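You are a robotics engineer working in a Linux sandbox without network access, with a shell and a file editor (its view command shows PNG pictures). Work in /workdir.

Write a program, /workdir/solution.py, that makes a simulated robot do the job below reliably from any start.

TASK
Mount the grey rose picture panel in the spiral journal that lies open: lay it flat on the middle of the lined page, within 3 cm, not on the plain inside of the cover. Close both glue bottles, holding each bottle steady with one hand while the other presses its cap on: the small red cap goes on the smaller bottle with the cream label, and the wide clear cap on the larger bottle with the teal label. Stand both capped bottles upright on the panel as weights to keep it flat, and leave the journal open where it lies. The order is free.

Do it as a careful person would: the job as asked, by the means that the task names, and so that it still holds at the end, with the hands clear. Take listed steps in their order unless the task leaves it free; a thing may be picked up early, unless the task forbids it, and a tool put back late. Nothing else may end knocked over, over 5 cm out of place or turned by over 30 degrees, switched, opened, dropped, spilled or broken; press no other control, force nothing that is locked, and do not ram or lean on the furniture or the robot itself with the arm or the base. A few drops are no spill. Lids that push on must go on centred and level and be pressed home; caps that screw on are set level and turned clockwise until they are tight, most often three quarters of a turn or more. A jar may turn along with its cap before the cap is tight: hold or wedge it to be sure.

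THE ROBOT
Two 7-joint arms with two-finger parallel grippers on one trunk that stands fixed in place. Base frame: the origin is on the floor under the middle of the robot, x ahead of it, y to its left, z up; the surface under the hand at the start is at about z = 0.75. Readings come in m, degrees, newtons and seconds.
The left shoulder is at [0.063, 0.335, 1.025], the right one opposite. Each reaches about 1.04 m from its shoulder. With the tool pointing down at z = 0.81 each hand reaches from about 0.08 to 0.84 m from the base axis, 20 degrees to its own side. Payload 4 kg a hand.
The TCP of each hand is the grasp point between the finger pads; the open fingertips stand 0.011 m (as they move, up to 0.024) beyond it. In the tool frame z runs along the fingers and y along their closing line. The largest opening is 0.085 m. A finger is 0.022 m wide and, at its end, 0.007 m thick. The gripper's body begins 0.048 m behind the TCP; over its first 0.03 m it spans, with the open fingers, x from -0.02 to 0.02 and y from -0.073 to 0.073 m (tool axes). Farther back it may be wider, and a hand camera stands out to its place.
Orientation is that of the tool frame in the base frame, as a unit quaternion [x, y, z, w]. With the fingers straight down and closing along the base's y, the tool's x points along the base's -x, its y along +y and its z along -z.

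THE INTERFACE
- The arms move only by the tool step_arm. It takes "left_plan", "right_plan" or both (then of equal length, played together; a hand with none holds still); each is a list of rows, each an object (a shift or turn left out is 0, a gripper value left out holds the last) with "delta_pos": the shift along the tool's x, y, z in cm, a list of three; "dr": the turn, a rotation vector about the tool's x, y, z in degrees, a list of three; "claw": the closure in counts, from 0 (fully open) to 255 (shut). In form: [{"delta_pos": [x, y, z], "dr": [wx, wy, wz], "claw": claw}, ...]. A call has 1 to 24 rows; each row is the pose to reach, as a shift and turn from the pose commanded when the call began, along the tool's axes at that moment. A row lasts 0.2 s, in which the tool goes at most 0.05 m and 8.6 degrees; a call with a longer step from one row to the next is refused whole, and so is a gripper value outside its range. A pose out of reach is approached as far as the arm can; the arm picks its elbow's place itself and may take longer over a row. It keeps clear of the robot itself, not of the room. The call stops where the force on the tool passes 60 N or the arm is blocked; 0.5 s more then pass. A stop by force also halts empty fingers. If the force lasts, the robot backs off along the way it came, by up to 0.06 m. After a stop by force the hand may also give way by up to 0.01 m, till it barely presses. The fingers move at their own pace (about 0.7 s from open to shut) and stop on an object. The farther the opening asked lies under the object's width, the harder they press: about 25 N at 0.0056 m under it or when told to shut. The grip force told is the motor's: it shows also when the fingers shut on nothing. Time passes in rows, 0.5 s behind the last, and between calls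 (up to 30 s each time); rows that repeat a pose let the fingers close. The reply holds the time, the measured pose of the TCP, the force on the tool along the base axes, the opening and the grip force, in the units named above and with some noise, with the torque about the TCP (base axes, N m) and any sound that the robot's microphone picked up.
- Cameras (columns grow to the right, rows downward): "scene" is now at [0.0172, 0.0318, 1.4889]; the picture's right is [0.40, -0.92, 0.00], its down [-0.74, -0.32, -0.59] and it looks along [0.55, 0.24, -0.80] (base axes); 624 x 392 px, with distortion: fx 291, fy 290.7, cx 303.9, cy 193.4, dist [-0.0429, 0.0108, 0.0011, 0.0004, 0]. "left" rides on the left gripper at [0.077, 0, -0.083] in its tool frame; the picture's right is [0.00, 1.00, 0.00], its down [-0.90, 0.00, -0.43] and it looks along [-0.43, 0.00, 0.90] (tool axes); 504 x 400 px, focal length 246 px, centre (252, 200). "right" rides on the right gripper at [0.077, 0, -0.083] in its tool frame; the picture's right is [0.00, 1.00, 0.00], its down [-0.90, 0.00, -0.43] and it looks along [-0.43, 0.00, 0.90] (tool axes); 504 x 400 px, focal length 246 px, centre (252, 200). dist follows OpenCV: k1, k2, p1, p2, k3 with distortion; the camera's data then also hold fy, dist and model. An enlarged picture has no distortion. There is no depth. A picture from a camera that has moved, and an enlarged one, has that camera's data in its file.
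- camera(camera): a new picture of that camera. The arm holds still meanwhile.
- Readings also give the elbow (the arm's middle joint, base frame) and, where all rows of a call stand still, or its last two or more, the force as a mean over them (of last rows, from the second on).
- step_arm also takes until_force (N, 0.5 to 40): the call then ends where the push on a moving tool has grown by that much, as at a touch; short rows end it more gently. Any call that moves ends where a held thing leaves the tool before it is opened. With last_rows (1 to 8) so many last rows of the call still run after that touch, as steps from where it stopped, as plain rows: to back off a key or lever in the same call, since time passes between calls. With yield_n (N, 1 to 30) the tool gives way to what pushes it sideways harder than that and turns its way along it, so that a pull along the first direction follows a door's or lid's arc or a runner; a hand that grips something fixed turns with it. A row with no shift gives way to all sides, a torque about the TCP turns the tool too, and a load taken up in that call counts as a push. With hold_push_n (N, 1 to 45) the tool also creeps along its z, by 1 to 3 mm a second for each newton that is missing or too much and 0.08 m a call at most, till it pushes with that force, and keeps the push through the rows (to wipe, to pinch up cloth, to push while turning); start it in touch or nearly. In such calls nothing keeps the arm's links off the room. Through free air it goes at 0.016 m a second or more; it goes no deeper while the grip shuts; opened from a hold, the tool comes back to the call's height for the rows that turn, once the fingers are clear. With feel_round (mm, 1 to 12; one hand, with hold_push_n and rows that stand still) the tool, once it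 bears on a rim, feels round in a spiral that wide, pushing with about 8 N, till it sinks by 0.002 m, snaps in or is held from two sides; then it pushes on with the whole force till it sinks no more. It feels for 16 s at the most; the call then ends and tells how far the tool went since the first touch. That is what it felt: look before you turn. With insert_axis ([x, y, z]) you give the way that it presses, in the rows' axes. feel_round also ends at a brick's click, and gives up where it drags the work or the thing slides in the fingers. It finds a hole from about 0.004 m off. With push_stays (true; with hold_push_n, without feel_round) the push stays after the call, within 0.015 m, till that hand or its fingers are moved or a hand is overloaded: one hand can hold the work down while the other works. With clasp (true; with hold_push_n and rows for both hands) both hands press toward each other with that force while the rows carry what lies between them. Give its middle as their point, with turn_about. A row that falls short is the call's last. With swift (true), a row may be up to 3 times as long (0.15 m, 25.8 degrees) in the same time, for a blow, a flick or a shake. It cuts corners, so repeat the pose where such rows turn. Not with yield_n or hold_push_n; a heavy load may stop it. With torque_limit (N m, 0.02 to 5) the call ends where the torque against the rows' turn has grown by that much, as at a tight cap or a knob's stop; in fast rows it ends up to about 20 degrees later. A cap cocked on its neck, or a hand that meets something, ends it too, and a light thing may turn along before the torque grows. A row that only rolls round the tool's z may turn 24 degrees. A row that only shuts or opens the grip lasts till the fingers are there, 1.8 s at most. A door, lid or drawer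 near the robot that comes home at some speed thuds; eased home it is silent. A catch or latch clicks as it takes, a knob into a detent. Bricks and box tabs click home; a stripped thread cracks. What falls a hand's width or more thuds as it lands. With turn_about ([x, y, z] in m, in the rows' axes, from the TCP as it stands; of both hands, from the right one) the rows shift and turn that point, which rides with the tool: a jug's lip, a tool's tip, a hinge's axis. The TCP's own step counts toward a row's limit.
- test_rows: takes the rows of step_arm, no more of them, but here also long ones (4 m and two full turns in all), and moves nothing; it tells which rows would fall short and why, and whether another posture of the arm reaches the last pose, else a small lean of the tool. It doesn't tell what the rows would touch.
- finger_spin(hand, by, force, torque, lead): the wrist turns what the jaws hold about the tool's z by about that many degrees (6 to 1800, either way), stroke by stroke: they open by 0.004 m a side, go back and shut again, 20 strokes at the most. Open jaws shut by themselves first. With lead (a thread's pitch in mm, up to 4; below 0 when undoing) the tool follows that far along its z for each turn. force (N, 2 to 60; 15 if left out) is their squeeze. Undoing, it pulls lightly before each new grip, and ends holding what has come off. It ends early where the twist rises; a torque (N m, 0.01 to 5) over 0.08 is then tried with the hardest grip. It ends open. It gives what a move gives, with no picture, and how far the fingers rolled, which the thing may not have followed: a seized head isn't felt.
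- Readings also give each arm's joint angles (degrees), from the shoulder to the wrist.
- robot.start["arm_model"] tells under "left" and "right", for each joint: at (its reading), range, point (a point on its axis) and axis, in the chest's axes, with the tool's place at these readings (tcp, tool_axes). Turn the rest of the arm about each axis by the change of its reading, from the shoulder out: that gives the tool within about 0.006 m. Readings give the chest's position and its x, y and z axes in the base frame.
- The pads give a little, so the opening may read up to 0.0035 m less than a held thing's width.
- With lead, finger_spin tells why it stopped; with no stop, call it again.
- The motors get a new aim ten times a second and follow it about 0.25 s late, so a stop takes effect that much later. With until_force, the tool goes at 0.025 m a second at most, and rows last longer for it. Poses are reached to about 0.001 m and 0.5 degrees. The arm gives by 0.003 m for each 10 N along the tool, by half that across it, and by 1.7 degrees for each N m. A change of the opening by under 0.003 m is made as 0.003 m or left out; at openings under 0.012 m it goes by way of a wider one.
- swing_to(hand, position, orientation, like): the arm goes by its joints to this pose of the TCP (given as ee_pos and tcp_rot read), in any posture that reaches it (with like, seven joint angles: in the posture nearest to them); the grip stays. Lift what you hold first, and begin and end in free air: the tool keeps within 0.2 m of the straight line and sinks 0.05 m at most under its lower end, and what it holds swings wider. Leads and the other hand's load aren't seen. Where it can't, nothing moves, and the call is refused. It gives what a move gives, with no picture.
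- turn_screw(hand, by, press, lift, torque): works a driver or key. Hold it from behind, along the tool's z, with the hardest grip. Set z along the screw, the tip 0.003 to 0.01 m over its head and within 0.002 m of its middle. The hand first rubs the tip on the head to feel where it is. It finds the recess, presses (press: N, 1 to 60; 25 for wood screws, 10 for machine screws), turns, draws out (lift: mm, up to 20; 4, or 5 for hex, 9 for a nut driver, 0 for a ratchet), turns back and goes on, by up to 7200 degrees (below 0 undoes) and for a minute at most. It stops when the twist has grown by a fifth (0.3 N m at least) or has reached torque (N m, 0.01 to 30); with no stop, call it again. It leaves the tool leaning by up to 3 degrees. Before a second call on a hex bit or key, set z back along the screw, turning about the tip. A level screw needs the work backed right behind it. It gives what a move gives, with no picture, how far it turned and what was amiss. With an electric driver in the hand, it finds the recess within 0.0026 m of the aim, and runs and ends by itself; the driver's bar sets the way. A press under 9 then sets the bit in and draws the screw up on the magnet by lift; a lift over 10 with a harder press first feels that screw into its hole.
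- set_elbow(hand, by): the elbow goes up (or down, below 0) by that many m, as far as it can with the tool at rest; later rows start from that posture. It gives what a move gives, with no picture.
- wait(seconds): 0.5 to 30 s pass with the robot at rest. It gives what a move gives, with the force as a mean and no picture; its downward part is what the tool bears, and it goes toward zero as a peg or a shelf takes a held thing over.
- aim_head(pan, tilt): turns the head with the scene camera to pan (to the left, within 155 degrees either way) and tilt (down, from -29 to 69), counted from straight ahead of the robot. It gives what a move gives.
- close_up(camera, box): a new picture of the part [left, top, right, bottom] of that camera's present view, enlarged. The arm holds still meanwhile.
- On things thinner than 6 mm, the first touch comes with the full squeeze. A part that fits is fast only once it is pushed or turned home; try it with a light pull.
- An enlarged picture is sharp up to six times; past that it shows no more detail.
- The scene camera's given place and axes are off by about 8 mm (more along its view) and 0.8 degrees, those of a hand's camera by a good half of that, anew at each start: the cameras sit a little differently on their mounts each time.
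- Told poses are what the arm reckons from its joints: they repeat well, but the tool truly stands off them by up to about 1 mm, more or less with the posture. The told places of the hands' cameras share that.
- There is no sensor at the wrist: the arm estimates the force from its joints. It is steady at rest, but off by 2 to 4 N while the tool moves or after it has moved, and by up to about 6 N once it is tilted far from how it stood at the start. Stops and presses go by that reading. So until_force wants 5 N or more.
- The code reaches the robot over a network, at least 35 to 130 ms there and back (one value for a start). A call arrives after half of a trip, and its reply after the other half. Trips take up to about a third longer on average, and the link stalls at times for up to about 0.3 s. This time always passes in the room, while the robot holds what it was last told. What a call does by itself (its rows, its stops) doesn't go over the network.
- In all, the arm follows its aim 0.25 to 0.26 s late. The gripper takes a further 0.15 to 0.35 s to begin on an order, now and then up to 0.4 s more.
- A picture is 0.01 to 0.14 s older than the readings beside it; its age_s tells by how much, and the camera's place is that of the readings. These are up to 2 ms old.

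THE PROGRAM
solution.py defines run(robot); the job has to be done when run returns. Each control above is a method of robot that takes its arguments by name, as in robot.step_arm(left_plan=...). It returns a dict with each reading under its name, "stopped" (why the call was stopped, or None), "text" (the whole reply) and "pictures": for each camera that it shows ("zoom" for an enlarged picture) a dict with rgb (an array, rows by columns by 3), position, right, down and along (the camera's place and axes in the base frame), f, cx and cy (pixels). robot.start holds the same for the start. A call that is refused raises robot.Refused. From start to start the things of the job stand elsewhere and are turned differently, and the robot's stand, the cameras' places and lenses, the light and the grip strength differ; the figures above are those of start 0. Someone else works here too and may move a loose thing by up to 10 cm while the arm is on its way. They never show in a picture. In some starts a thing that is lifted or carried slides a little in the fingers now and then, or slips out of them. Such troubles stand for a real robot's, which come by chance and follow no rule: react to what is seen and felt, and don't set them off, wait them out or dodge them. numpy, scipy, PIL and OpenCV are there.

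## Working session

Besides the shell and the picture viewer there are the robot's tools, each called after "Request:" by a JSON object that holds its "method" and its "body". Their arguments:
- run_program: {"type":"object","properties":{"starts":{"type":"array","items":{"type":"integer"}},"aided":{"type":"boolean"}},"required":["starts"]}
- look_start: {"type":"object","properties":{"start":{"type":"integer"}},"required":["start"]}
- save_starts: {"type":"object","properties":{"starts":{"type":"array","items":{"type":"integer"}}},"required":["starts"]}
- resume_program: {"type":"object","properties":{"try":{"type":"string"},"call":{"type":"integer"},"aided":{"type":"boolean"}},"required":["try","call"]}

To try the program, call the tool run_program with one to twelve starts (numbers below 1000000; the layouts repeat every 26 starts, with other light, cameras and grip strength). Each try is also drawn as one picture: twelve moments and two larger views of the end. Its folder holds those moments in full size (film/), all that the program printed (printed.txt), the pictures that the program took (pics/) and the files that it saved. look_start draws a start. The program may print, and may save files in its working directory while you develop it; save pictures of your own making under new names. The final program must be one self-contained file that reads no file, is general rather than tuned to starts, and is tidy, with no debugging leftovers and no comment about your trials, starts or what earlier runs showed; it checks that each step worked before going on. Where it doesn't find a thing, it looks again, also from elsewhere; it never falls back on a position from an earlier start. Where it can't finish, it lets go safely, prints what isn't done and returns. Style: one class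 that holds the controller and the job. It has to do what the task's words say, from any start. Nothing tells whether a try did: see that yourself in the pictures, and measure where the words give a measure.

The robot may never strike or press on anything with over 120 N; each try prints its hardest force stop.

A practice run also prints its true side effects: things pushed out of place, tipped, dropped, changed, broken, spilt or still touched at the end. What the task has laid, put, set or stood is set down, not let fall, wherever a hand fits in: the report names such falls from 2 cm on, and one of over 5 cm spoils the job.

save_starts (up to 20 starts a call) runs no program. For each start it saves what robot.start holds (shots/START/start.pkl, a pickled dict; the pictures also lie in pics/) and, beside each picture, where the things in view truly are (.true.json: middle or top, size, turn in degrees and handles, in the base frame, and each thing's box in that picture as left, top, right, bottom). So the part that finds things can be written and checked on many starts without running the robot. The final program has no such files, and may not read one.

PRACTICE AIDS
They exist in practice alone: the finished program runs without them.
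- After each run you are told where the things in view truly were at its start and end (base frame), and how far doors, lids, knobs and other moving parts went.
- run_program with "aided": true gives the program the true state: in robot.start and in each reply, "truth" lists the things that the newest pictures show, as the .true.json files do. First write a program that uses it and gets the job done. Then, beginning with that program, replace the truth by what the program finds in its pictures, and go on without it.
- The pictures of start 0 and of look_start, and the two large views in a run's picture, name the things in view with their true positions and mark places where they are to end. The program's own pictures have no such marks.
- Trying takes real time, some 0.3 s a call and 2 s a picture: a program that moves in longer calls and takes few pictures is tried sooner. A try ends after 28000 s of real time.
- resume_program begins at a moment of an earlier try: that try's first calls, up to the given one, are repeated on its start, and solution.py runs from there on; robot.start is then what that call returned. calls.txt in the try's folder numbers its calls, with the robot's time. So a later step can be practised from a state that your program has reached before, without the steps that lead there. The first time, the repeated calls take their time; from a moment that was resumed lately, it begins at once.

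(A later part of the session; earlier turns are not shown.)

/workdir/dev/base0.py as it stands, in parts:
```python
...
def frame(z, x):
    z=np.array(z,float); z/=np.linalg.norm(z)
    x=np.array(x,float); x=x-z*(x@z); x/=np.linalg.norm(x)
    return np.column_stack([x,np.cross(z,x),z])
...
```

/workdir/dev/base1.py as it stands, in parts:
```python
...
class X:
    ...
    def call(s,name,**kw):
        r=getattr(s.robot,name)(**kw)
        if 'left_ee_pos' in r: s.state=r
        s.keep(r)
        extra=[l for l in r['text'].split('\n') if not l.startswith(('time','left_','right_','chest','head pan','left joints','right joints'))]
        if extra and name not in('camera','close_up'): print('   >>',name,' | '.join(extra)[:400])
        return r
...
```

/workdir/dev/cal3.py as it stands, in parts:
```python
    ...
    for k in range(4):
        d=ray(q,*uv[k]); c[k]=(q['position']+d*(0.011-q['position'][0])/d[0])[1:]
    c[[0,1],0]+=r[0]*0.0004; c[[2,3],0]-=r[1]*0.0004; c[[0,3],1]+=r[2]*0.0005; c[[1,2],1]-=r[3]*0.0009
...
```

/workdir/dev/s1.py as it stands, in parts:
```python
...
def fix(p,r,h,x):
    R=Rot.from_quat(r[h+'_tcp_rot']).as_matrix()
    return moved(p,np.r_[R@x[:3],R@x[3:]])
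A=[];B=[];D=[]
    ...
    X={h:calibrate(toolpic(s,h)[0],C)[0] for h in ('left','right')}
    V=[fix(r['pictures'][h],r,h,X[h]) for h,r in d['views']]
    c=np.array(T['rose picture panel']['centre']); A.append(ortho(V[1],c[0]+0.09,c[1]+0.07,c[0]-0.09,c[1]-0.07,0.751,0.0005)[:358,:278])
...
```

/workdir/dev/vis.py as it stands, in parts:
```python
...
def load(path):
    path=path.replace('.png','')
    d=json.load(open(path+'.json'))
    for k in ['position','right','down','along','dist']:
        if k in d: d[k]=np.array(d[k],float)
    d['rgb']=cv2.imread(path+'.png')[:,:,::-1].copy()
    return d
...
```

View /workdir/v/a.png

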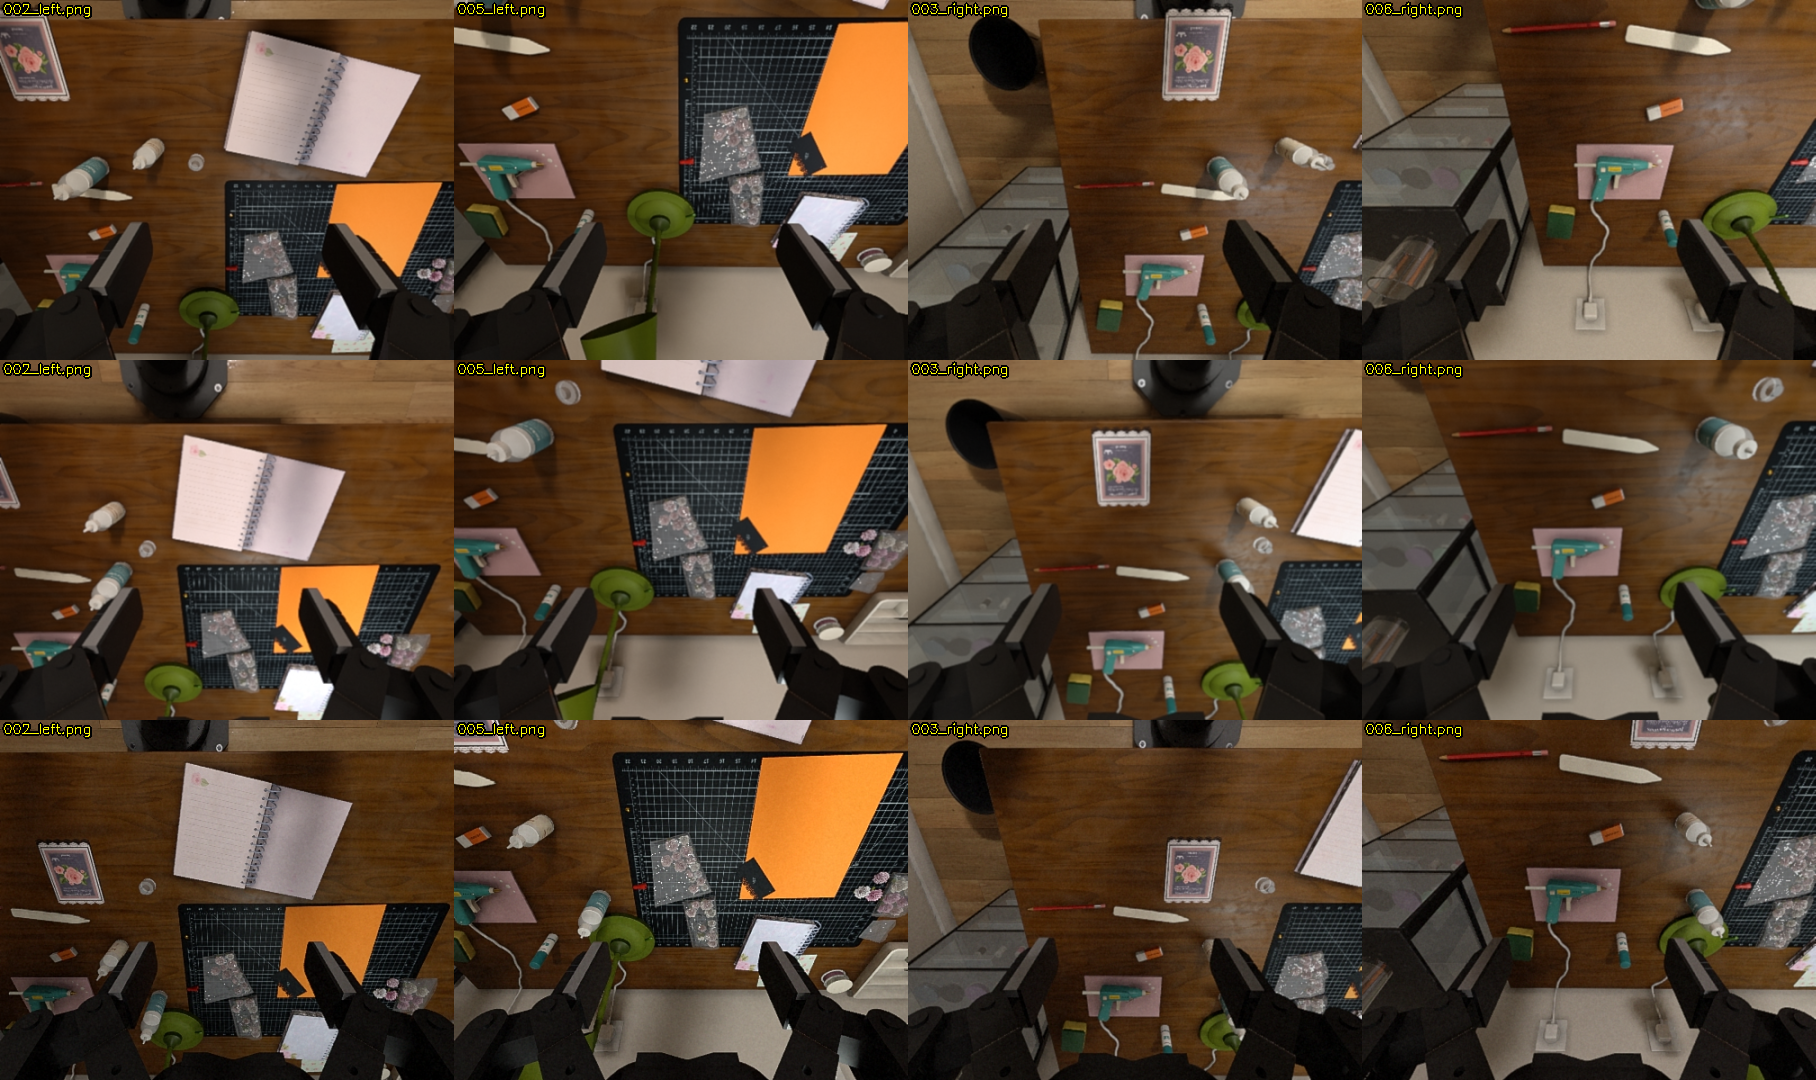

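```bash
cd /workdir && python3 - <<'E'
s=open('dev/s1.py').read()
s=s.replace("    R=Rot.from_quat(r[h+'_tcp_rot']).as_matrix()\n","    R=np.c_[p['right'],p['down'],p['along']]@np.array([[0,1,0],[-0.9026,0,-0.4304],[-0.4304,0,0.9026]])\n")
open('dev/s1.py','w').write(s)
E
rm v/a.png; python3 dev/s1.py
```

```text
[87. 58. 20.] [107.  72.  34.] [201. 201. 198.]
[87. 52. 17.] [105.  71.  30.] [212. 196. 185.]
[130.  80.  30.] [135.  91.  43.] [255. 255. 254.]
[87. 50. 17.] [99. 64. 28.] [191. 172. 166.]
[105.  61.  21.] [110.  70.  29.] [242. 214. 202.]
[64. 39. 13.] [81. 54. 24.] [176. 169. 168.]
[115.  71.  27.] [117.  76.  36.] [244. 228. 231.]
[89. 56. 20.] [87. 59. 27.] [189. 180. 182.]
[112.  69.  25.] [125.  82.  38.] [254. 232. 226.]
[97. 58. 21.] [98. 64. 29.] [241. 217. 211.]
[72. 42. 13.] [84. 52. 21.] [181. 167. 164.]
[81. 48. 16.] [84. 54. 23.] [212. 200. 199.]
across [ 74  74  73  73  73  74  75  79  99 139 178 187 165 152 171 199 211 203 184 166 157 155 153 147 136 124 114 107 106 107 110 112 113 115 116]
across [ 59  59  59  60  60  58  54  56  82 132 174 174 148 137 160 190 202 198 183 166 156 153 150 145 135 125 118 115 116 120 123 125 126 128 129]
far [ 67  67  67  68  68  68  69  71  76  81  89 102 125 152 172 179 184 189 189 182 163 152 166 186 194 190 176 160 152 149 146 140 136 138 140 138 130 120 113 111 112 115 120 125 128]
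near [ 61  62  62  63  63  63  62  57  53  53  50  47  52  69  98 126 146 164 179 190 196 190 170 148 151 180 195 195 188 176 167 163 157 149 140 130 123 123 128 130 124 117 113 112 118]
```

View /workdir/v/a.png

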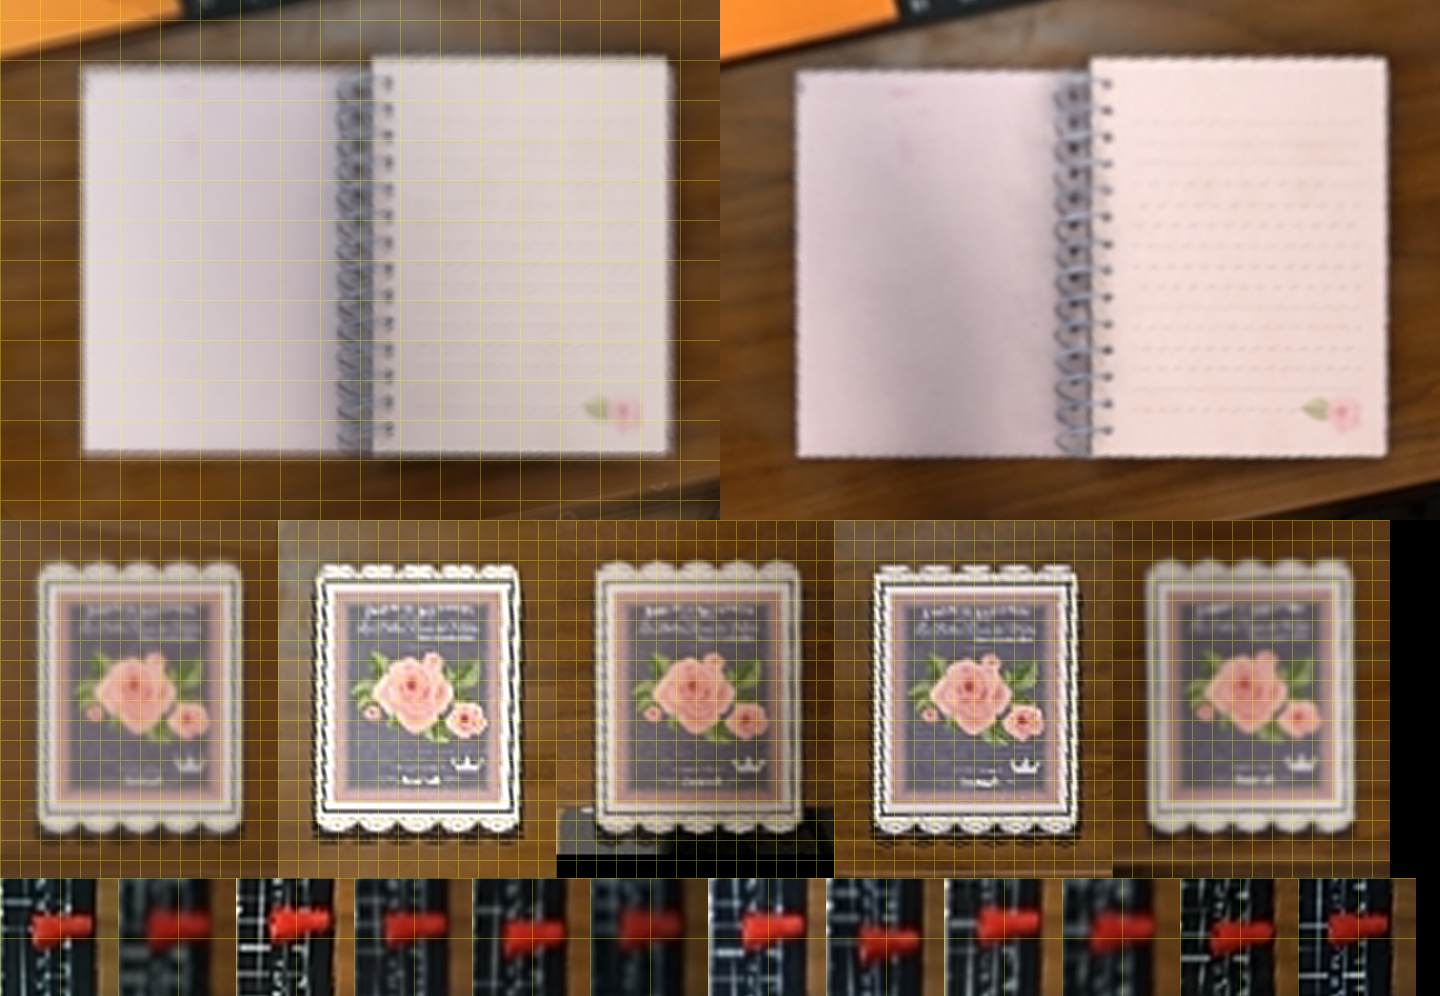

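```bash
mkdir -p /workdir/src && cd /workdir && cat > src/a_head.py <<'E'
"""Lays the rose panel on the journal's lined page, caps both glue bottles and stands them on it."""
from itertools import product

import cv2
import numpy as np
from scipy.optimize import least_squares
from scipy.spatial.transform import Rotation

UP = np.array([0.0, 0.0, 1.0])
TABLE = 0.75
PAGE = TABLE + 0.016
CLUTTER = TABLE + 0.014           # flat odds and ends on the desk stay below this
PAGE_HALF = (0.0985, 0.0735)      # along the spiral, and toward it
PANEL_HALF = (0.070, 0.053)

# Round things as (height over the foot or mouth, radius) in mm.
PROFILES = {
    'tacky bottle': [(0, 20), (2, 21.2), (87.5, 21.2), (97.5, 18.3), (103.5, 12), (117.6, 12),
                     (117.7, 3.3), (131, 1.4)],
    'paper bottle': [(0, 16), (2, 17.2), (69, 17.2), (76, 14.5), (81, 9.8), (91.6, 9.8),
                     (91.7, 3.7), (113, 1.2)],
    'clear cap': [(0, 15.3), (16.5, 14.7), (16.6, 8.3), (34, 7.2)],
    'red cap': [(0, 8), (8, 7.3), (18, 5.3), (22, 5.2), (29, 4)],
}
CAP_OF = {'tacky bottle': 'clear cap', 'paper bottle': 'red cap'}
HOLD_HEIGHT = {'tacky bottle': 0.060, 'paper bottle': 0.054}
SEAT_HEIGHT = {'tacky bottle': 0.103, 'paper bottle': 0.0916}   # of the cap's mouth, pressed home

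# The hand camera's nominal place and axes (right, down, along) in the tool frame.
CAMERA_AT = np.array([0.0769, 0.0, -0.0834])
CAMERA_AXES = np.array([[0, 1, 0], [-0.9026, 0, -0.4304], [-0.4304, 0, 0.9026]]).T
SHOULDER = {'left': np.array([0.061, 0.335, 1.025]), 'right': np.array([0.061, -0.335, 1.025])}


class Trouble(Exception):
    """A step did not go as it should."""


class JournalJob:
    """Controller and job. A pose is a pair (position, rotation matrix) in the base frame."""

    def __init__(self, robot):
        self.robot = robot
        self.state = robot.start
        self.mount = {}       # hand -> its camera's true pose in the tool frame
        self.things = {}      # name -> pose, for things that stand or lie free
        self.held = {}        # hand -> (name, pose in the tool frame)
        self.capped = set()
        self.desk = None      # x of its front edge, y of its right edge
        self.bare = None      # distance to the nearest thing, for each cell of the desk
        self.lamp = None
        self.done = set()

E
cat > src/c_see.py <<'E'
    # ------------------------------------------------------------------ pictures

    def view(self, hand, picture):
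        """A hand camera's picture with its true pose, and with the hand itself blanked out."""
        told = np.column_stack([picture['right'], picture['down'], picture['along']])
        turn = told @ CAMERA_AXES.T
        tool = (picture['position'] - turn @ CAMERA_AT, turn)
        eye, axes = self.chain(tool, self.mount.get(hand, (CAMERA_AT, CAMERA_AXES)))
        rgb = cv2.GaussianBlur(np.asarray(picture['rgb'], np.float32), (0, 0), 0.7)
        view = {'eye': eye, 'axes': axes, 'f': picture['f'], 'tool': tool, 'whole': rgb,
                'centre': np.array([picture['cx'], picture['cy']])}
        half = self.gap(hand) / 2
        tip = self.fingertip(2 * half) - 0.002
        hidden = np.zeros(rgb.shape[:2], np.uint8)
        parts = [list(product((-0.04, 0.034), (-0.045, 0.045), (-0.07, -0.075)))]
        for side in (-1, 1):
            pad = (side * (half - 0.0005), side * (half + 0.012))
            parts.append(list(product((-0.012, 0.012), pad, (tip, tip - 0.04))))
            parts.append(list(product((-0.015, 0.015), pad, (tip - 0.032,)))
                         + list(product((-0.02, 0.02), (side * 0.012, side * 0.078), (-0.062,)))
                         + list(product((-0.015, 0.015), (side * (0.05 + 0.6 * half),), (tip - 0.048,))))
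        for part in parts:
            corners = self.project(view, tool[0] + np.array(part) @ turn.T)
            cv2.fillConvexPoly(hidden, cv2.convexHull(corners.astype(np.int32)), 1)
        view['rgb'] = np.where(hidden[..., None] > 0, np.float32(np.nan), rgb)
        return view

    def look(self, hand, at=None, size=None):
        """Takes a picture; with a point and a size, an enlarged one of that much around the point."""
        if at is None:
            return self.view(hand, self.call('camera', camera=hand)['pictures'][hand])
        nominal = self.robot.start['pictures'][hand]
        height, width = nominal['rgb'].shape[:2]
        eye, axes = self.chain(self.pose(hand), self.mount[hand])
        middle = self.project({'eye': eye, 'axes': axes, 'f': nominal['f'],
                               'centre': np.array([nominal['cx'], nominal['cy']])}, at)
        half = np.clip(size / 2 * nominal['f'] / np.linalg.norm(at - eye), 36, height / 2)
        half = half * np.array([width / height, 1])
        middle = np.clip(middle, half, [width, height] - half)
        box = [int(v) for v in (*(middle - half), *(middle + half))]
        return self.view(hand, self.call('close_up', camera=hand, box=box)['pictures']['zoom'])

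    @staticmethod
    def project(view, points):
        seen = (np.asarray(points) - view['eye']) @ view['axes']
        return view['centre'] + view['f'] * seen[..., :2] / np.maximum(seen[..., 2:], 1e-3)

    def probe(self, view, points):
        """The colours that a view shows at points in space; NaN where it shows nothing."""
        pixels = (self.project(view, points) - 0.5).astype(np.float32).reshape(-1, 2)
        padded = np.resize(np.clip(pixels, -9, 9999), (len(pixels) // 1024 + 1, 1024, 2))
        colours = cv2.remap(view['rgb'], padded, None, cv2.INTER_LINEAR,
                            borderMode=cv2.BORDER_CONSTANT, borderValue=(np.nan,) * 3)
        return colours.reshape(-1, 3)[:len(pixels)].reshape(np.shape(points))

    @staticmethod
    def grid(xs, ys, z):
        return np.stack(np.broadcast_arrays(xs[:, None], ys[None, :], z), -1)

    @staticmethod
    def mean(values, axis=None, least=1, empty=0.0):
        """Mean of the values that were seen, or `empty` where there are fewer than `least`."""
        count = np.isfinite(values).sum(axis)
        return np.where(count >= least, np.nansum(values, axis) / np.maximum(count, 1), empty)

    @staticmethod
    def tone(colours, kind):
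        """One number for each colour, high for that kind of colour."""
        r, g, b = np.moveaxis(colours, -1, 0)
        if kind == 'pale':
            return b
        if kind == 'light':
            return g
        if kind == 'red':
            return np.maximum(r - g - np.abs(g - b), 0)
        if kind == 'teal':
            return (np.minimum(g, b) - r) / (g + 20)
        if kind == 'green':
            return (g - np.maximum(r, b)) / (g + 20)
        wood = (g > 0.48 * r) & (g < 0.82 * r) & (b < 0.72 * g) & (r > 25)
        return np.where(np.isnan(r), np.nan, wood)

    def contrast(self, view, inner, outer, kind):
        a, b = (self.tone(self.probe(view, points), kind) for points in (inner, outer))
        return (a - b) / (a + b + 20)

    # ------------------------------------------------------------------ shapes and their fit

    def profile(self, name):
        """Heights and radii of a round thing, a bottle with its cap once that is on."""
        rings = np.array(PROFILES[name]) / 1000
        if name in self.capped:
            cap = np.array(PROFILES[CAP_OF[name]]) / 1000 + [SEAT_HEIGHT[name], 0]
            rings = np.vstack([rings[rings[:, 0] < cap[0, 0] - 1e-4], cap])
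        return rings.T

    def outline(self, name, eye, spacing=0.0015):
        """Points and outward normals of a round thing's outline from an eye, in its own frame."""
        heights, radii = self.profile(name)
        facing = np.arctan2(eye[1], eye[0])
        points, tangents = [], []

        def ring(height, radius, angle):
            return np.stack(np.broadcast_arrays(radius * np.cos(angle), radius * np.sin(angle), height), -1)

        for height, radius in zip(heights, radii):
            angles = facing + np.linspace(0, 2 * np.pi, 2 * int(np.pi * radius / spacing) + 4, endpoint=False)
            points.append(ring(height, radius, angles))
            tangents.append(ring(0.0, 1.0, angles + np.pi / 2))
        for h0, h1, r0, r1 in zip(heights, heights[1:], radii, radii[1:]):
            slope = (r1 - r0) / (h1 - h0)
            cosine = (r0 + slope * (eye[2] - h0)) / max(np.hypot(*eye[:2]), 1e-6)
            along = np.arange(h0 + spacing / 2, h1, spacing)
            for side in (-1, 1) if abs(cosine) < 1 else ():
                angle = facing + side * np.arccos(cosine)
                points.append(ring(along, r0 + slope * (along - h0), angle))
                tangents.append(ring(np.ones_like(along), slope, angle))
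        points = np.vstack(points)
        rays = self.unit(points - eye)
        normals = self.unit(np.cross(np.vstack(tangents), rays))
        normals *= np.sign(np.sum(normals * (points - [0, 0, 1] * points), 1) + 1e-12)[:, None]
        depth = np.linspace(-1, 1, 161)[:, None] * heights[-1]
        beside = (points + 0.0003 * normals)[:, None] + depth * rays[:, None]
        covered = np.hypot(beside[..., 0], beside[..., 1]) < np.interp(beside[..., 2], heights, radii, 0, 0)
        return points[~covered.any(1)], normals[~covered.any(1)]

    @staticmethod
    def frame_edges(half, sides=range(4), share=0.85):
        """Points and outward normals along sides (+x, +y, -x, -y) of a flat rectangle."""
        points, normals = [], []
        for side in sides:
            normal = np.roll([1.0, 0.0], side % 2) * (1 if side < 2 else -1)
            for t in np.linspace(-share, share, 20):
                points.append([*((normal + t * normal[::-1]) * half), 0.0])
                normals.append([*normal, 0.0])
        return np.array(points), np.array(normals)

    def fit(self, views, edges, pose, spread, kind, reaches, noise=1.0):
        """Moves a pose until the edges of its shape lie on edges in the pictures.

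        edges(eye) gives points and normals in the shape's frame; the tone falls along the normals.
        spread is the doubt in the shift and the turn. Returns the pose and the share of edges met.
        """
        spread = np.maximum(spread, 1e-6)

        def placed(x):
            return pose[0] + x[:3], Rotation.from_rotvec(x[3:]).as_matrix() @ pose[1]

        def misses(x):
            origin, turn = placed(x)
            return np.concatenate([np.sum((self.project(view, origin + local @ turn.T) - found) * across, 1)
                                   for view, local, found, across in targets])

        x = np.zeros(6)
        for reach in reaches:
            origin, turn = placed(x)
            steps = np.linspace(-reach, reach, 25)
            targets, shown = [], 0
            for view in views:
                local, normals = edges(turn.T @ (view['eye'] - origin))
                lines = origin + (local[:, None] + steps[:, None] * normals[:, None]) @ turn.T
                tones = self.tone(self.probe(view, lines), kind)
                seen = np.isfinite(tones).all(1)
                if not seen.any():
                    continue
                local, lines, tones = local[seen], lines[seen], tones[seen]
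                fall = np.maximum(-np.gradient(cv2.blur(tones, (3, 1)), axis=1), 0)
                peak = np.argmax(fall * (1 - 0.6 * (steps / reach) ** 2), 1)
                rows = np.arange(len(peak))
                weight = np.maximum(fall - 0.5 * fall[rows, peak, None], 0) + 1e-9
                weight *= np.abs(np.arange(25) - peak[:, None]) <= 5
                pixels = self.project(view, lines)
                found = np.sum(weight[..., None] * pixels, 1) / weight.sum(1)[:, None]
                before, after = tones[rows, np.maximum(peak - 6, 0)], tones[rows, np.minimum(peak + 6, 24)]
                real = (before - after) / (before + after + 20) > 0.03
                span = pixels[:, -1] - pixels[:, 0]
                tolerance = noise * max(0.7, 0.0003 * view['f'] / np.linalg.norm(view['eye'] - origin))
                targets.append((view, local[real], found[real], self.unit(span)[real] / tolerance))
                shown += len(local)
            if sum(len(target[1]) for target in targets) < 12:
                return pose, 0.0
            x = least_squares(lambda v: np.r_[misses(v), v / spread], x, x_scale=spread, loss='soft_l1').x
        return placed(x), np.sum(np.abs(misses(x)) < 1.5) / shown

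    def fit_round(self, views, name, pose, spread, reaches):
        kind = 'red' if name == 'red cap' else 'pale'
        spacing = self.profile(name)[0][-1] / 50
        return self.fit(views, lambda eye: self.outline(name, eye, spacing), pose, np.array(spread), kind, reaches)

    def calibrate(self, hand, picture):
        """Finds how a camera sits on its mount from the grey sides of the open finger pads."""
        view = self.view(hand, picture)
        view['rgb'] = view['whole']
        corners = np.array([[0.0444, -0.0268], [0.0443, 0.0079], [0.0496, 0.0079], [0.0497, -0.0268]])
        borders = [(0, 1, 0.06, 0.94, 16, (-1, 0)), (3, 2, 0.06, 0.7, 12, (1, 0)), (0, 3, 0.2, 0.8, 8, (0, -1))]
        points, normals, groups = [], [], []
        for side, (group, (a, b, first, last, count, normal)) in product((-1, 1), enumerate(borders)):
            for t in np.linspace(first, last, count):
                y, z = corners[a] + t * (corners[b] - corners[a])
                points.append([0.011, side * y, z] - CAMERA_AT)
                normals.append([0, side * normal[0], normal[1]])
                groups.append(group)
        points, normals, groups, turn = np.array(points), np.array(normals, float), np.array(groups), view['tool'][1]
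        shifts = np.array(list(product(np.arange(-0.018, 0.0181, 0.0012), repeat=3)))
        spots = view['eye'] + (shifts[:, None] + points[::2]) @ turn.T
        step = 0.0012 * normals[::2] @ turn.T
        contrast = np.clip(self.contrast(view, spots - step, spots + step, 'light'), -0.15, 0.25)
        best = shifts[np.argmax(sum(self.mean(contrast[:, groups[::2] == k], 1) for k in range(3)))]
        (origin, fitted), share = self.fit([view], lambda eye: (points, normals), (view['eye'] + turn @ best, turn),
                                           np.repeat([0.004, 0.004], 3), 'light', (0.002, 0.0012, 0.0012))
        if share > 0.6:
            self.mount[hand] = (CAMERA_AT + fitted.T @ (view['eye'] - origin), fitted.T @ turn @ CAMERA_AXES)
        return share > 0.6

    # ------------------------------------------------------------------ finding things

    def area(self, step, z, near=None, within=0.14):
        """A grid over the desk's part that the arms reach, or around a point."""
        low, high = ((0.18, -0.56), (1.02, 0.56)) if near is None else (near[:2] - within, near[:2] + within)
        return self.grid(np.arange(low[0], high[0], step), np.arange(low[1], high[1], step), z)

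    @staticmethod
    def peaks(spots, scores, count, apart):
        """The best spots, each some way from the better ones."""
        scores, chosen = np.array(scores, float), []
        while len(chosen) < count and len(scores) and scores.max() > 0:
            chosen.append(int(np.argmax(scores)))
            scores[np.linalg.norm(spots - spots[chosen[-1]], axis=1) < apart] = 0
        return chosen

    def outline_score(self, views, name, feet, width):
        """How well a pale round thing that stood at each of the feet would stand out in the views."""
        scores = np.full((len(views), len(feet)), np.nan)
        cells = np.unique(np.floor(feet / 0.05), axis=0, return_inverse=True)[1].ravel()
        for (k, view), cell in product(enumerate(views), np.unique(cells)):
            here = feet[cells == cell]
            if np.isnan(self.probe(view, here + 0.01 * UP)).all():
                continue
            points, normals = self.outline(name, view['eye'] - here.mean(0), 0.005)
            spots = here[:, None] + points
            contrast = self.contrast(view, spots - width * normals, spots + width * normals, 'pale')
            scores[k, cells == cell] = self.mean(np.clip(contrast, -0.1, 0.25) * 4, 1, 0.6 * len(points), np.nan)
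        return self.mean(scores, 0)

    def shows(self, views, points, kind):
        """Mean tone at points over the views, each view's paleness counted in units of its wood's red."""
        return self.mean(np.array([self.tone(self.probe(view, points), kind) / (self.exposure(view) if kind in (
            'pale', 'light', 'red') else 1) for view in views]), 0, empty=np.nan)

    def exposure(self, view):
        if 'exposure' not in view:
            colours = view['rgb'][::4, ::4].reshape(-1, 3)
            wood = colours[self.tone(colours, 'wood') == 1]
            view['exposure'] = np.clip(np.median(wood[:, 0]), 55, 140) if len(wood) > 200 else 95.0
        return view['exposure']

    def find_bottle(self, views, name, near=None, level=TABLE):
        """The pose of an upright bottle, told from other things by its outline and its label."""
        top = self.profile(name)[0][-1]
        feet = self.area(0.003, level, near).reshape(-1, 3)
        for share in (0.55, 0.78):
            feet = feet[self.shows(views, feet + share * top * UP, 'pale') > 0.45]
        if not len(feet):
            return None
        scores = self.outline_score(views, name, feet, 0.003)
        best, best_score = None, 0.0
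        for k in self.peaks(feet, scores, 4, 0.025):
            pose, share = self.fit_round(views, name, (feet[k], np.eye(3)), [0.01, 0.01, 0.001, 0, 0, 0],
                                         (0.005, 0.003))
            teal = self.label_teal(views, name, pose[0])
            self.note(name, feet[k], scores[k], share, teal)
            if (teal > 0.25) == (name == 'tacky bottle') and scores[k] > 0.3 and share * scores[k] > best_score:
                best, best_score = pose, share * scores[k]
        return best if best_score > 0.2 else None

    def label_teal(self, views, name, foot):
        """The share of a bottle's label, where it faces the cameras, that looks teal."""
        radius, tones = self.profile(name)[1].max(), []
        for view in views:
            toward = view['eye'] - foot
            angles = np.arctan2(toward[1], toward[0]) + np.radians(np.arange(-60, 61, 10))
            band = np.stack(np.broadcast_arrays(radius * np.cos(angles), radius * np.sin(angles),
                                                np.arange(0.014, 0.046, 0.004)[:, None]), -1)
            tones.append(self.tone(self.probe(view, foot + band), 'teal'))
        tones = np.array(tones)
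        return float(self.mean(np.where(np.isnan(tones), np.nan, tones > 0.04)))

    def find_clear_cap(self, views, near=None):
        """The pose of the clear cap where it stands on its mouth."""
        feet = self.area(0.002, TABLE, near).reshape(-1, 3)
        pale = self.shows(views, feet + 0.016 * UP, 'pale')
        feet = feet[(pale > 0.45) & (pale < 1.7)]
        around = [self.unit(np.array([x, y, 0.0])) for x, y in product((-1, 0, 1), repeat=2) if x or y]
        wood = self.shows(views, feet[:, None] + 0.034 * np.array(around), 'wood')
        feet = feet[self.mean(wood, 1) > 0.3]
        if not len(feet):
            return None
        scores = self.outline_score(views, 'clear cap', feet, 0.002)
        best, best_score = None, 0.0
        for k in self.peaks(feet, scores, 4, 0.015):
            pose, share = self.fit_round(views, 'clear cap', (feet[k], np.eye(3)), [0.01, 0.01, 0.0005, 0, 0, 0],
                                         (0.004, 0.0025))
            self.note('clear', feet[k], scores[k], share)
            if share * scores[k] > best_score:
                best, best_score = pose, share * scores[k]
        return best if best_score > 0.35 else None

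    def find_red_cap(self, views, near=None):
        """The pose of the red cap's mouth, its z toward the tip, where it lies on its side."""
        heights, radii = self.profile('red cap')
        step = 0.001
        spots = self.area(step, TABLE + 0.008, near)
        best, best_score = None, 0.0
        for view in views:
            colours = self.probe(view, spots)
            red = np.nan_to_num(self.tone(colours, 'red') / (colours[..., 0] + 20)) > 0.36
            _, labels, stats, _ = cv2.connectedComponentsWithStats(red.astype(np.uint8))
            for label in np.flatnonzero(np.abs(stats[:, cv2.CC_STAT_AREA] * step ** 2 - 5e-4) < 3.3e-4):
                blob = spots[labels == label]
                middle = blob.mean(0)
                _, sizes, axes = np.linalg.svd(blob - middle, full_matrices=False)
                if not 0.005 < sizes[0] / np.sqrt(len(blob)) < 0.0125:
                    continue
                for way in (axes[0], -axes[0]):
                    axis = self.unit(way - 0.12 * UP)
                    guess = (middle - 0.45 * heights[-1] * way + 0.002 * UP, self.along(axis))
                    pose, share = self.fit_round([view], 'red cap', guess, [0.01, 0.01, 0.0005, 0.01, 0.01, 0.3],
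                                                 (0.004, 0.002, 0.0015))
                    score = share * view['f'] / np.linalg.norm(view['eye'] - middle) / 1000
                    self.note('red', middle, way, len(blob), share, score)
                    if share > 0.6 and score > best_score:
                        best, best_score = pose, score
        return best

    def find_panel(self, views, near=None, level=TABLE):
        """The panel's pose, x along its length: a white band round a darker field with a pink rose."""
        spots = self.area(0.003, level + 0.001, near)
        rose = cv2.blur(np.nan_to_num(self.shows(views, spots, 'red')), (7, 7))
        pale = cv2.blur(np.nan_to_num(self.shows(views, spots, 'pale')), (7, 7))
        centres = spots[(rose > 0.12) & (pale > 0.5)]
        band, normals = self.frame_edges((0.054, 0.0435))
        band, normals = band[::2], normals[::2]
        best, best_score = None, 0.3
        for yaw in np.arange(0, 180, 4) if len(centres) else ():
            turn = self.yawed(yaw)
            white = centres[:, None] + band @ turn.T
            contrast = self.mean(np.array([self.contrast(view, white, white - 0.012 * normals @ turn.T, 'light')
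                                           for view in views]), 0, empty=np.nan)
            sides = self.mean(np.clip(contrast, -0.1, 0.3).reshape(len(centres), 4, -1) / 0.3, 2, 3)
            scores = np.sort(sides, 1)[:, :3].mean(1)
            if scores.max() > best_score:
                best, best_score = (centres[np.argmax(scores)], turn), scores.max()
        if best is None:
            return None
        inner, inward = self.frame_edges((0.051, 0.0405))
        outer, outward = self.frame_edges((0.06, 0.051), (1, 3))
        edges = (np.vstack([inner, outer]), np.vstack([-inward, outward])) if level == TABLE else (inner, -inward)
        pose, share = self.fit(views, lambda eye: edges, best, np.array([0.01, 0.01, 0.0005, 0, 0, 0.1]), 'light',
                               (0.005, 0.003), noise=2.0)
        self.note('panel', best[0], best_score, share)
        return pose if share > 0.6 else None

    def find_pages(self, views):
        """The poses of the open journal's two halves, each with its y toward the spiral."""
        step = 0.002
        spots = self.area(step, PAGE)
        spots = np.concatenate([spots, spots[:, :60] + [0, spots.shape[1] * step, 0]], 1)
        white = (np.nan_to_num(self.shows(views, spots, 'pale')) > 1.0).astype(np.uint8)
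        white = cv2.morphologyEx(white, cv2.MORPH_OPEN, cv2.getStructuringElement(cv2.MORPH_ELLIPSE, (31, 31)))
        white = cv2.morphologyEx(white, cv2.MORPH_CLOSE, np.ones((21, 21), np.uint8))
        for contour in cv2.findContours(white, cv2.RETR_EXTERNAL, cv2.CHAIN_APPROX_SIMPLE)[0]:
            (column, row), sizes, angle = cv2.minAreaRect(contour)
            self.note('pages', np.array(sizes) * step)
            if abs(max(sizes) * step - 4 * PAGE_HALF[1]) < 0.035 and abs(min(sizes) * step - 2 * PAGE_HALF[0]) < 0.025:
                middle = spots[int(row), int(column)]
                turns = [self.yawed(half - angle - (0 if sizes[0] > sizes[1] else 90)) for half in (0, 180)]
                return [(middle - PAGE_HALF[1] * turn[:, 1], turn) for turn in turns]
        return None

    def ruling(self, view, page):
        """How strongly a half of the journal shows fine lines that run toward the spiral."""
        local = self.grid(np.arange(-0.07, 0.07, 0.0004), np.arange(-0.045, 0.045, 0.002), 0.0)
        shade = self.mean(self.tone(self.probe(view, page[0] + local @ page[1].T), 'pale'), 1, empty=np.nan)
        shade = shade[np.isfinite(shade)].astype(np.float32)[None]
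        return float(np.abs(shade - cv2.blur(shade, (25, 1))).mean()) if shade.size > 100 else 0.0

    def fit_page(self, views, page):
        edges = self.frame_edges(PAGE_HALF, (0, 2, 3))
        pose, share = self.fit(views, lambda eye: edges, page, np.array([0.02, 0.02, 0, 0, 0, 0.1]), 'pale',
                               (0.016, 0.008, 0.004), noise=2.0)
        self.note('page', share)
        return pose if share > 0.5 else None

    def find_edge(self, views, start, way, length):
        """How far from a point on the desk its edge lies that way: the first long, straight change of colour."""
        across = np.arange(0, 0.5, 0.001)
        along = np.linspace(-length / 2, length / 2, 60)
        lines = start + across[:, None, None] * way + along[:, None] * np.cross(UP, way)
        change = []
        for view in views:
            colours = np.log(self.probe(view, lines) + 10)
            change.append(np.linalg.norm(colours[6:] - colours[:-6], axis=2))
        change = self.mean(np.array(change), 0, empty=np.nan)
        change = np.where(np.isfinite(change).sum(1) > 30, np.nanpercentile(
            np.where(np.isfinite(change).any(1)[:, None], change, 0), 35, axis=1), 0)
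        first = np.flatnonzero(change > max(0.12, 3 * np.median(change[:100])))
        self.note('edge', np.median(change[:100]), change[first[0]:first[0] + 12].max() if len(first) else change.max())
        if not len(first):
            return None
        weight = change[first[0]:first[0] + 12]
        weight = np.maximum(weight - 0.6 * weight.max(), 0)
        return float(np.average(across[first[0] + 3:][:len(weight)], weights=weight))

    def find_lamp(self, views):
        spots = self.area(0.005, TABLE + 0.01)
        green = (np.nan_to_num(self.shows(views, spots, 'green')) > 0.04).astype(np.uint8)
        depth = cv2.distanceTransform(green, cv2.DIST_L2, 5) * 0.005
        self.note('lamp', depth.max())
        return spots[np.unravel_index(np.argmax(depth), depth.shape)] if depth.max() > 0.035 else None

    def map_desk(self, views):
        """Notes for each cell of the desk how far it is from anything that is not bare wood."""
        spots = self.area(0.004, TABLE)
        wood = np.nan_to_num(self.shows(views, spots, 'wood')) > 0.3
        wood &= (spots[..., 0] > self.desk[0]) & (spots[..., 1] > self.desk[1])
        wood = cv2.morphologyEx(wood.astype(np.uint8), cv2.MORPH_OPEN, np.ones((2, 2), np.uint8))
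        self.bare = cv2.distanceTransform(wood, cv2.DIST_L2, 5) * 0.004

E
cat > src/b_geo.py <<'E'
    # ------------------------------------------------------------------ geometry

    @staticmethod
    def unit(vectors):
        return vectors / np.maximum(np.linalg.norm(vectors, axis=-1, keepdims=True), 1e-12)

    @staticmethod
    def yawed(degrees):
        return Rotation.from_euler('z', degrees, degrees=True).as_matrix()

    @staticmethod
    def bearing(vector):
        return np.degrees(np.arctan2(vector[1], vector[0]))

    @staticmethod
    def tool(bearing, lean=0.0, roll=0.0):
        """Fingers that lean from straight down toward a bearing; at roll 0 the camera is on that side."""
        return Rotation.from_euler('ZYZ', [bearing, 180 - lean, 180 + roll], degrees=True).as_matrix()

    @staticmethod
    def along(axis, source=UP):
        """The least turn that takes one direction to another."""
        return Rotation.align_vectors([axis], [source])[0].as_matrix()

    @staticmethod
    def chain(outer, inner):
        return outer[0] + outer[1] @ inner[0], outer[1] @ inner[1]

    @staticmethod
    def inverse(pose):
        return -pose[1].T @ pose[0], pose[1].T

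    @staticmethod
    def fingertip(gap):
        """How far the fingertips stand beyond the TCP at an opening."""
        return np.interp(gap, [0, 0.025, 0.048, 0.066, 0.085], [0.0239, 0.0237, 0.0214, 0.0176, 0.011])

E
cat > dev/off.py <<'E'
import sys,pickle,types,time,numpy as np,cv2
sys.path.insert(0,'dev')
np.set_printoptions(precision=4,suppress=True,linewidth=200)
def build(files=('a_head','b_geo','c_see'),extra=''):
    src=''.join(open(f'src/{f}.py').read() for f in files)+extra
    m=types.ModuleType('m'); exec(compile(src,'all','exec'),m.__dict__); return m
EXTRA='''
    def gap(self,hand): return self.g
    g=0.0853
    verbose=False
    def note(self,*a):
        if self.verbose: print('    ',*[np.round(v,3) if not isinstance(v,str) else v for v in a])
'''
def job(m,start):
    return m.JournalJob(types.SimpleNamespace(start=start))
E
cat > dev/t_see.py <<'E'
import sys; sys.path.insert(0,'dev')
from off import *
m=build(extra=EXTRA); what=sys.argv[1].split(','); m.JournalJob.verbose=len(sys.argv)>3
for s in eval(sys.argv[2]):
    d=pickle.load(open(f'runs/009_start{s}/survey.pkl','rb')); T={k:np.array(v['centre']) for k,v in d['truth'].items()}
    J=job(m,d['start']); t0=time.time()
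    ok=[J.calibrate(h,d['start']['pictures'][h]) for h in ('left','right')]
    V=[J.view(h,r['pictures'][h]) for h,r in d['views']]
    off=T['first chipboard page of the brown journal']-[0.41,0.302,0.765]
    err=lambda p,t:None if p is None else np.round(1000*(p[0]-t)[:2],1).tolist()
    out=[s,all(ok)]
    if 'b' in what: out+=['tacky',err(J.find_bottle(V,'tacky bottle'),T['tacky glue bottle']),'paper',err(J.find_bottle(V,'paper bottle'),T['paper glue bottle'])]
    if 'c' in what: out+=['clear',err(J.find_clear_cap(V),T['clear glue cap'])]
    if 'r' in what:
        p=J.find_red_cap(V); out+=['red',err(p,off+[0.812,0.238,0]),p and round(J.bearing(p[1][:,2]))]
    if 'p' in what:
        p=J.find_panel(V); out+=['panel',err(p,T['rose picture panel']),p and round(J.bearing(p[1][:,0]),1)]
    if 'j' in what:
        P=J.find_pages(V)
        if P:
            r=[J.ruling(V[0],p) for p in P]; p=J.fit_page(V,P[np.argmax(r)]); out+=['page',np.round(sorted(r),2).tolist(),err(p,off+[0.41,0.302,0]),p and round(J.bearing(p[1][:,1]),1)]
        else: out+=['nopage']
    if 'e' in what:
        a=J.find_edge(V,np.array([0.5,-0.1,0.75]),np.array([0,-1.,0]),0.34); b=J.find_edge(V,np.array([0.5,-0.1,0.75]),np.array([-1.,0,0]),0.5)
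        l=J.find_lamp(V)
        out+=['edge',a and round(-0.1-a-off[1],4),b and round(0.5-b-off[0],4),'lamp',None if l is None else np.round(l-off,3)[:2].tolist()]
    print(*out,'%.1fs'%(time.time()-t0))
E
python3 dev/t_see.py b,c,r,p,j,e 'range(12)' 2>&1 | tail -20
```

```text
0 True tacky [-1.1, 1.2] paper [-0.0, 1.8] clear [-0.6, 0.3] red [-1.4, 0.8] -79 panel [3.8, 0.2] -0.1 nopage edge -0.3772 0.2785 lamp [0.98, 0.165] 6.5s
1 True tacky [3.6, 0.3] paper [519.4, -72.2] clear [470.4, -178.8] red [0.2, 1.4] -79 panel [6.7, 0.6] -0.3 page [0.11, 0.91] [0.8, -1.6] 77.9 edge -0.3774 0.2833 lamp [0.985, 0.165] 7.4s
2 True tacky [-0.1, -0.2] paper [-0.2, 1.1] clear [464.8, -178.3] red [-4.2, 0.6] -76 panel [5.1, 1.1] 0.3 page [0.1, 0.54] [-2.1, -2.2] 78.2 edge -0.3766 0.2803 lamp [0.95, 0.175] 7.3s
3 True tacky [-1.5, 3.5] paper [491.2, -95.6] clear [-2.1, 4.0] red [-3.7, 4.2] -77 panel [1.9, 3.5] 0.4 page [0.07, 1.22] [-3.0, -0.8] 78.0 edge -0.3747 0.2798 lamp [0.975, 0.165] 10.5s
4 True tacky [-1.1, -1.0] paper [-1.7, -1.4] clear [-306.9, -305.5] red [-5.7, 0.5] -80 panel [1.5, 0.4] 0.6 page [0.09, 1.31] [-3.3, -2.2] 77.9 edge -0.377 0.2772 lamp [0.975, 0.16] 9.0s
5 True tacky [1.4, 3.2] paper [1.7, 2.4] clear [-0.6, -0.3] red [-1.0, 2.0] -76 panel [5.0, 0.1] 0.4 page [0.1, 0.73] [-1.8, -6.1] 78.5 edge -0.3766 0.2791 lamp [0.965, 0.165] 6.9s
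6 True tacky [0.2, -1.9] paper [207.2, -10.1] clear [2.8, 0.1] red [3.4, -2.0] -79 panel [7.8, -0.2] -0.5 page [0.14, 1.35] [3.6, -5.5] 77.8 edge -0.3774 0.2831 lamp [1.015, 0.17] 7.1s
7 True tacky [-5.4, 1.1] paper [-6.5, 1.7] clear [-4.3, 1.5] red [-5.1, -0.1] -76 panel [1.6, 0.0] 0.3 page [0.08, 1.1] [-2.6, -3.5] 78.1 edge -0.3774 0.2753 lamp [0.965, 0.12] 6.7s
8 True tacky [1.0, -0.2] paper [1.7, -1.1] clear [1.3, 0.2] red [-0.8, 2.2] -77 panel [4.6, 0.7] 0.5 page [0.09, 1.23] [0.6, -1.1] 77.7 edge -0.3791 0.2828 lamp [0.985, 0.165] 7.8s
9 True tacky [1.8, 2.3] paper [551.3, -121.8] clear [1.7, 1.9] red [1.4, 2.0] -74 panel [6.0, -0.8] 0.8 page [0.09, 1.01] [2.5, -0.6] 79.2 edge -0.3778 0.2824 lamp [0.99, 0.165] 10.4s
10 True tacky [3.6, 0.5] paper [2.9, 0.4] clear [3.3, 0.5] red [2.6, 0.7] -76 panel [8.3, 0.7] 0.0 page [0.21, 1.32] [3.0, -0.0] 77.6 edge -0.3769 0.2841 lamp [0.985, 0.17] 9.0s
11 True tacky [-4.4, 8.6] paper [0.4, 2.1] clear [-256.9, -308.4] red [-2.7, 9.3] -79 panel [2.6, 1.0] -0.1 page [0.12, 1.62] [-0.9, 5.4] 77.7 edge -0.3776 0.2808 lamp [0.98, 0.165] 7.6s
```

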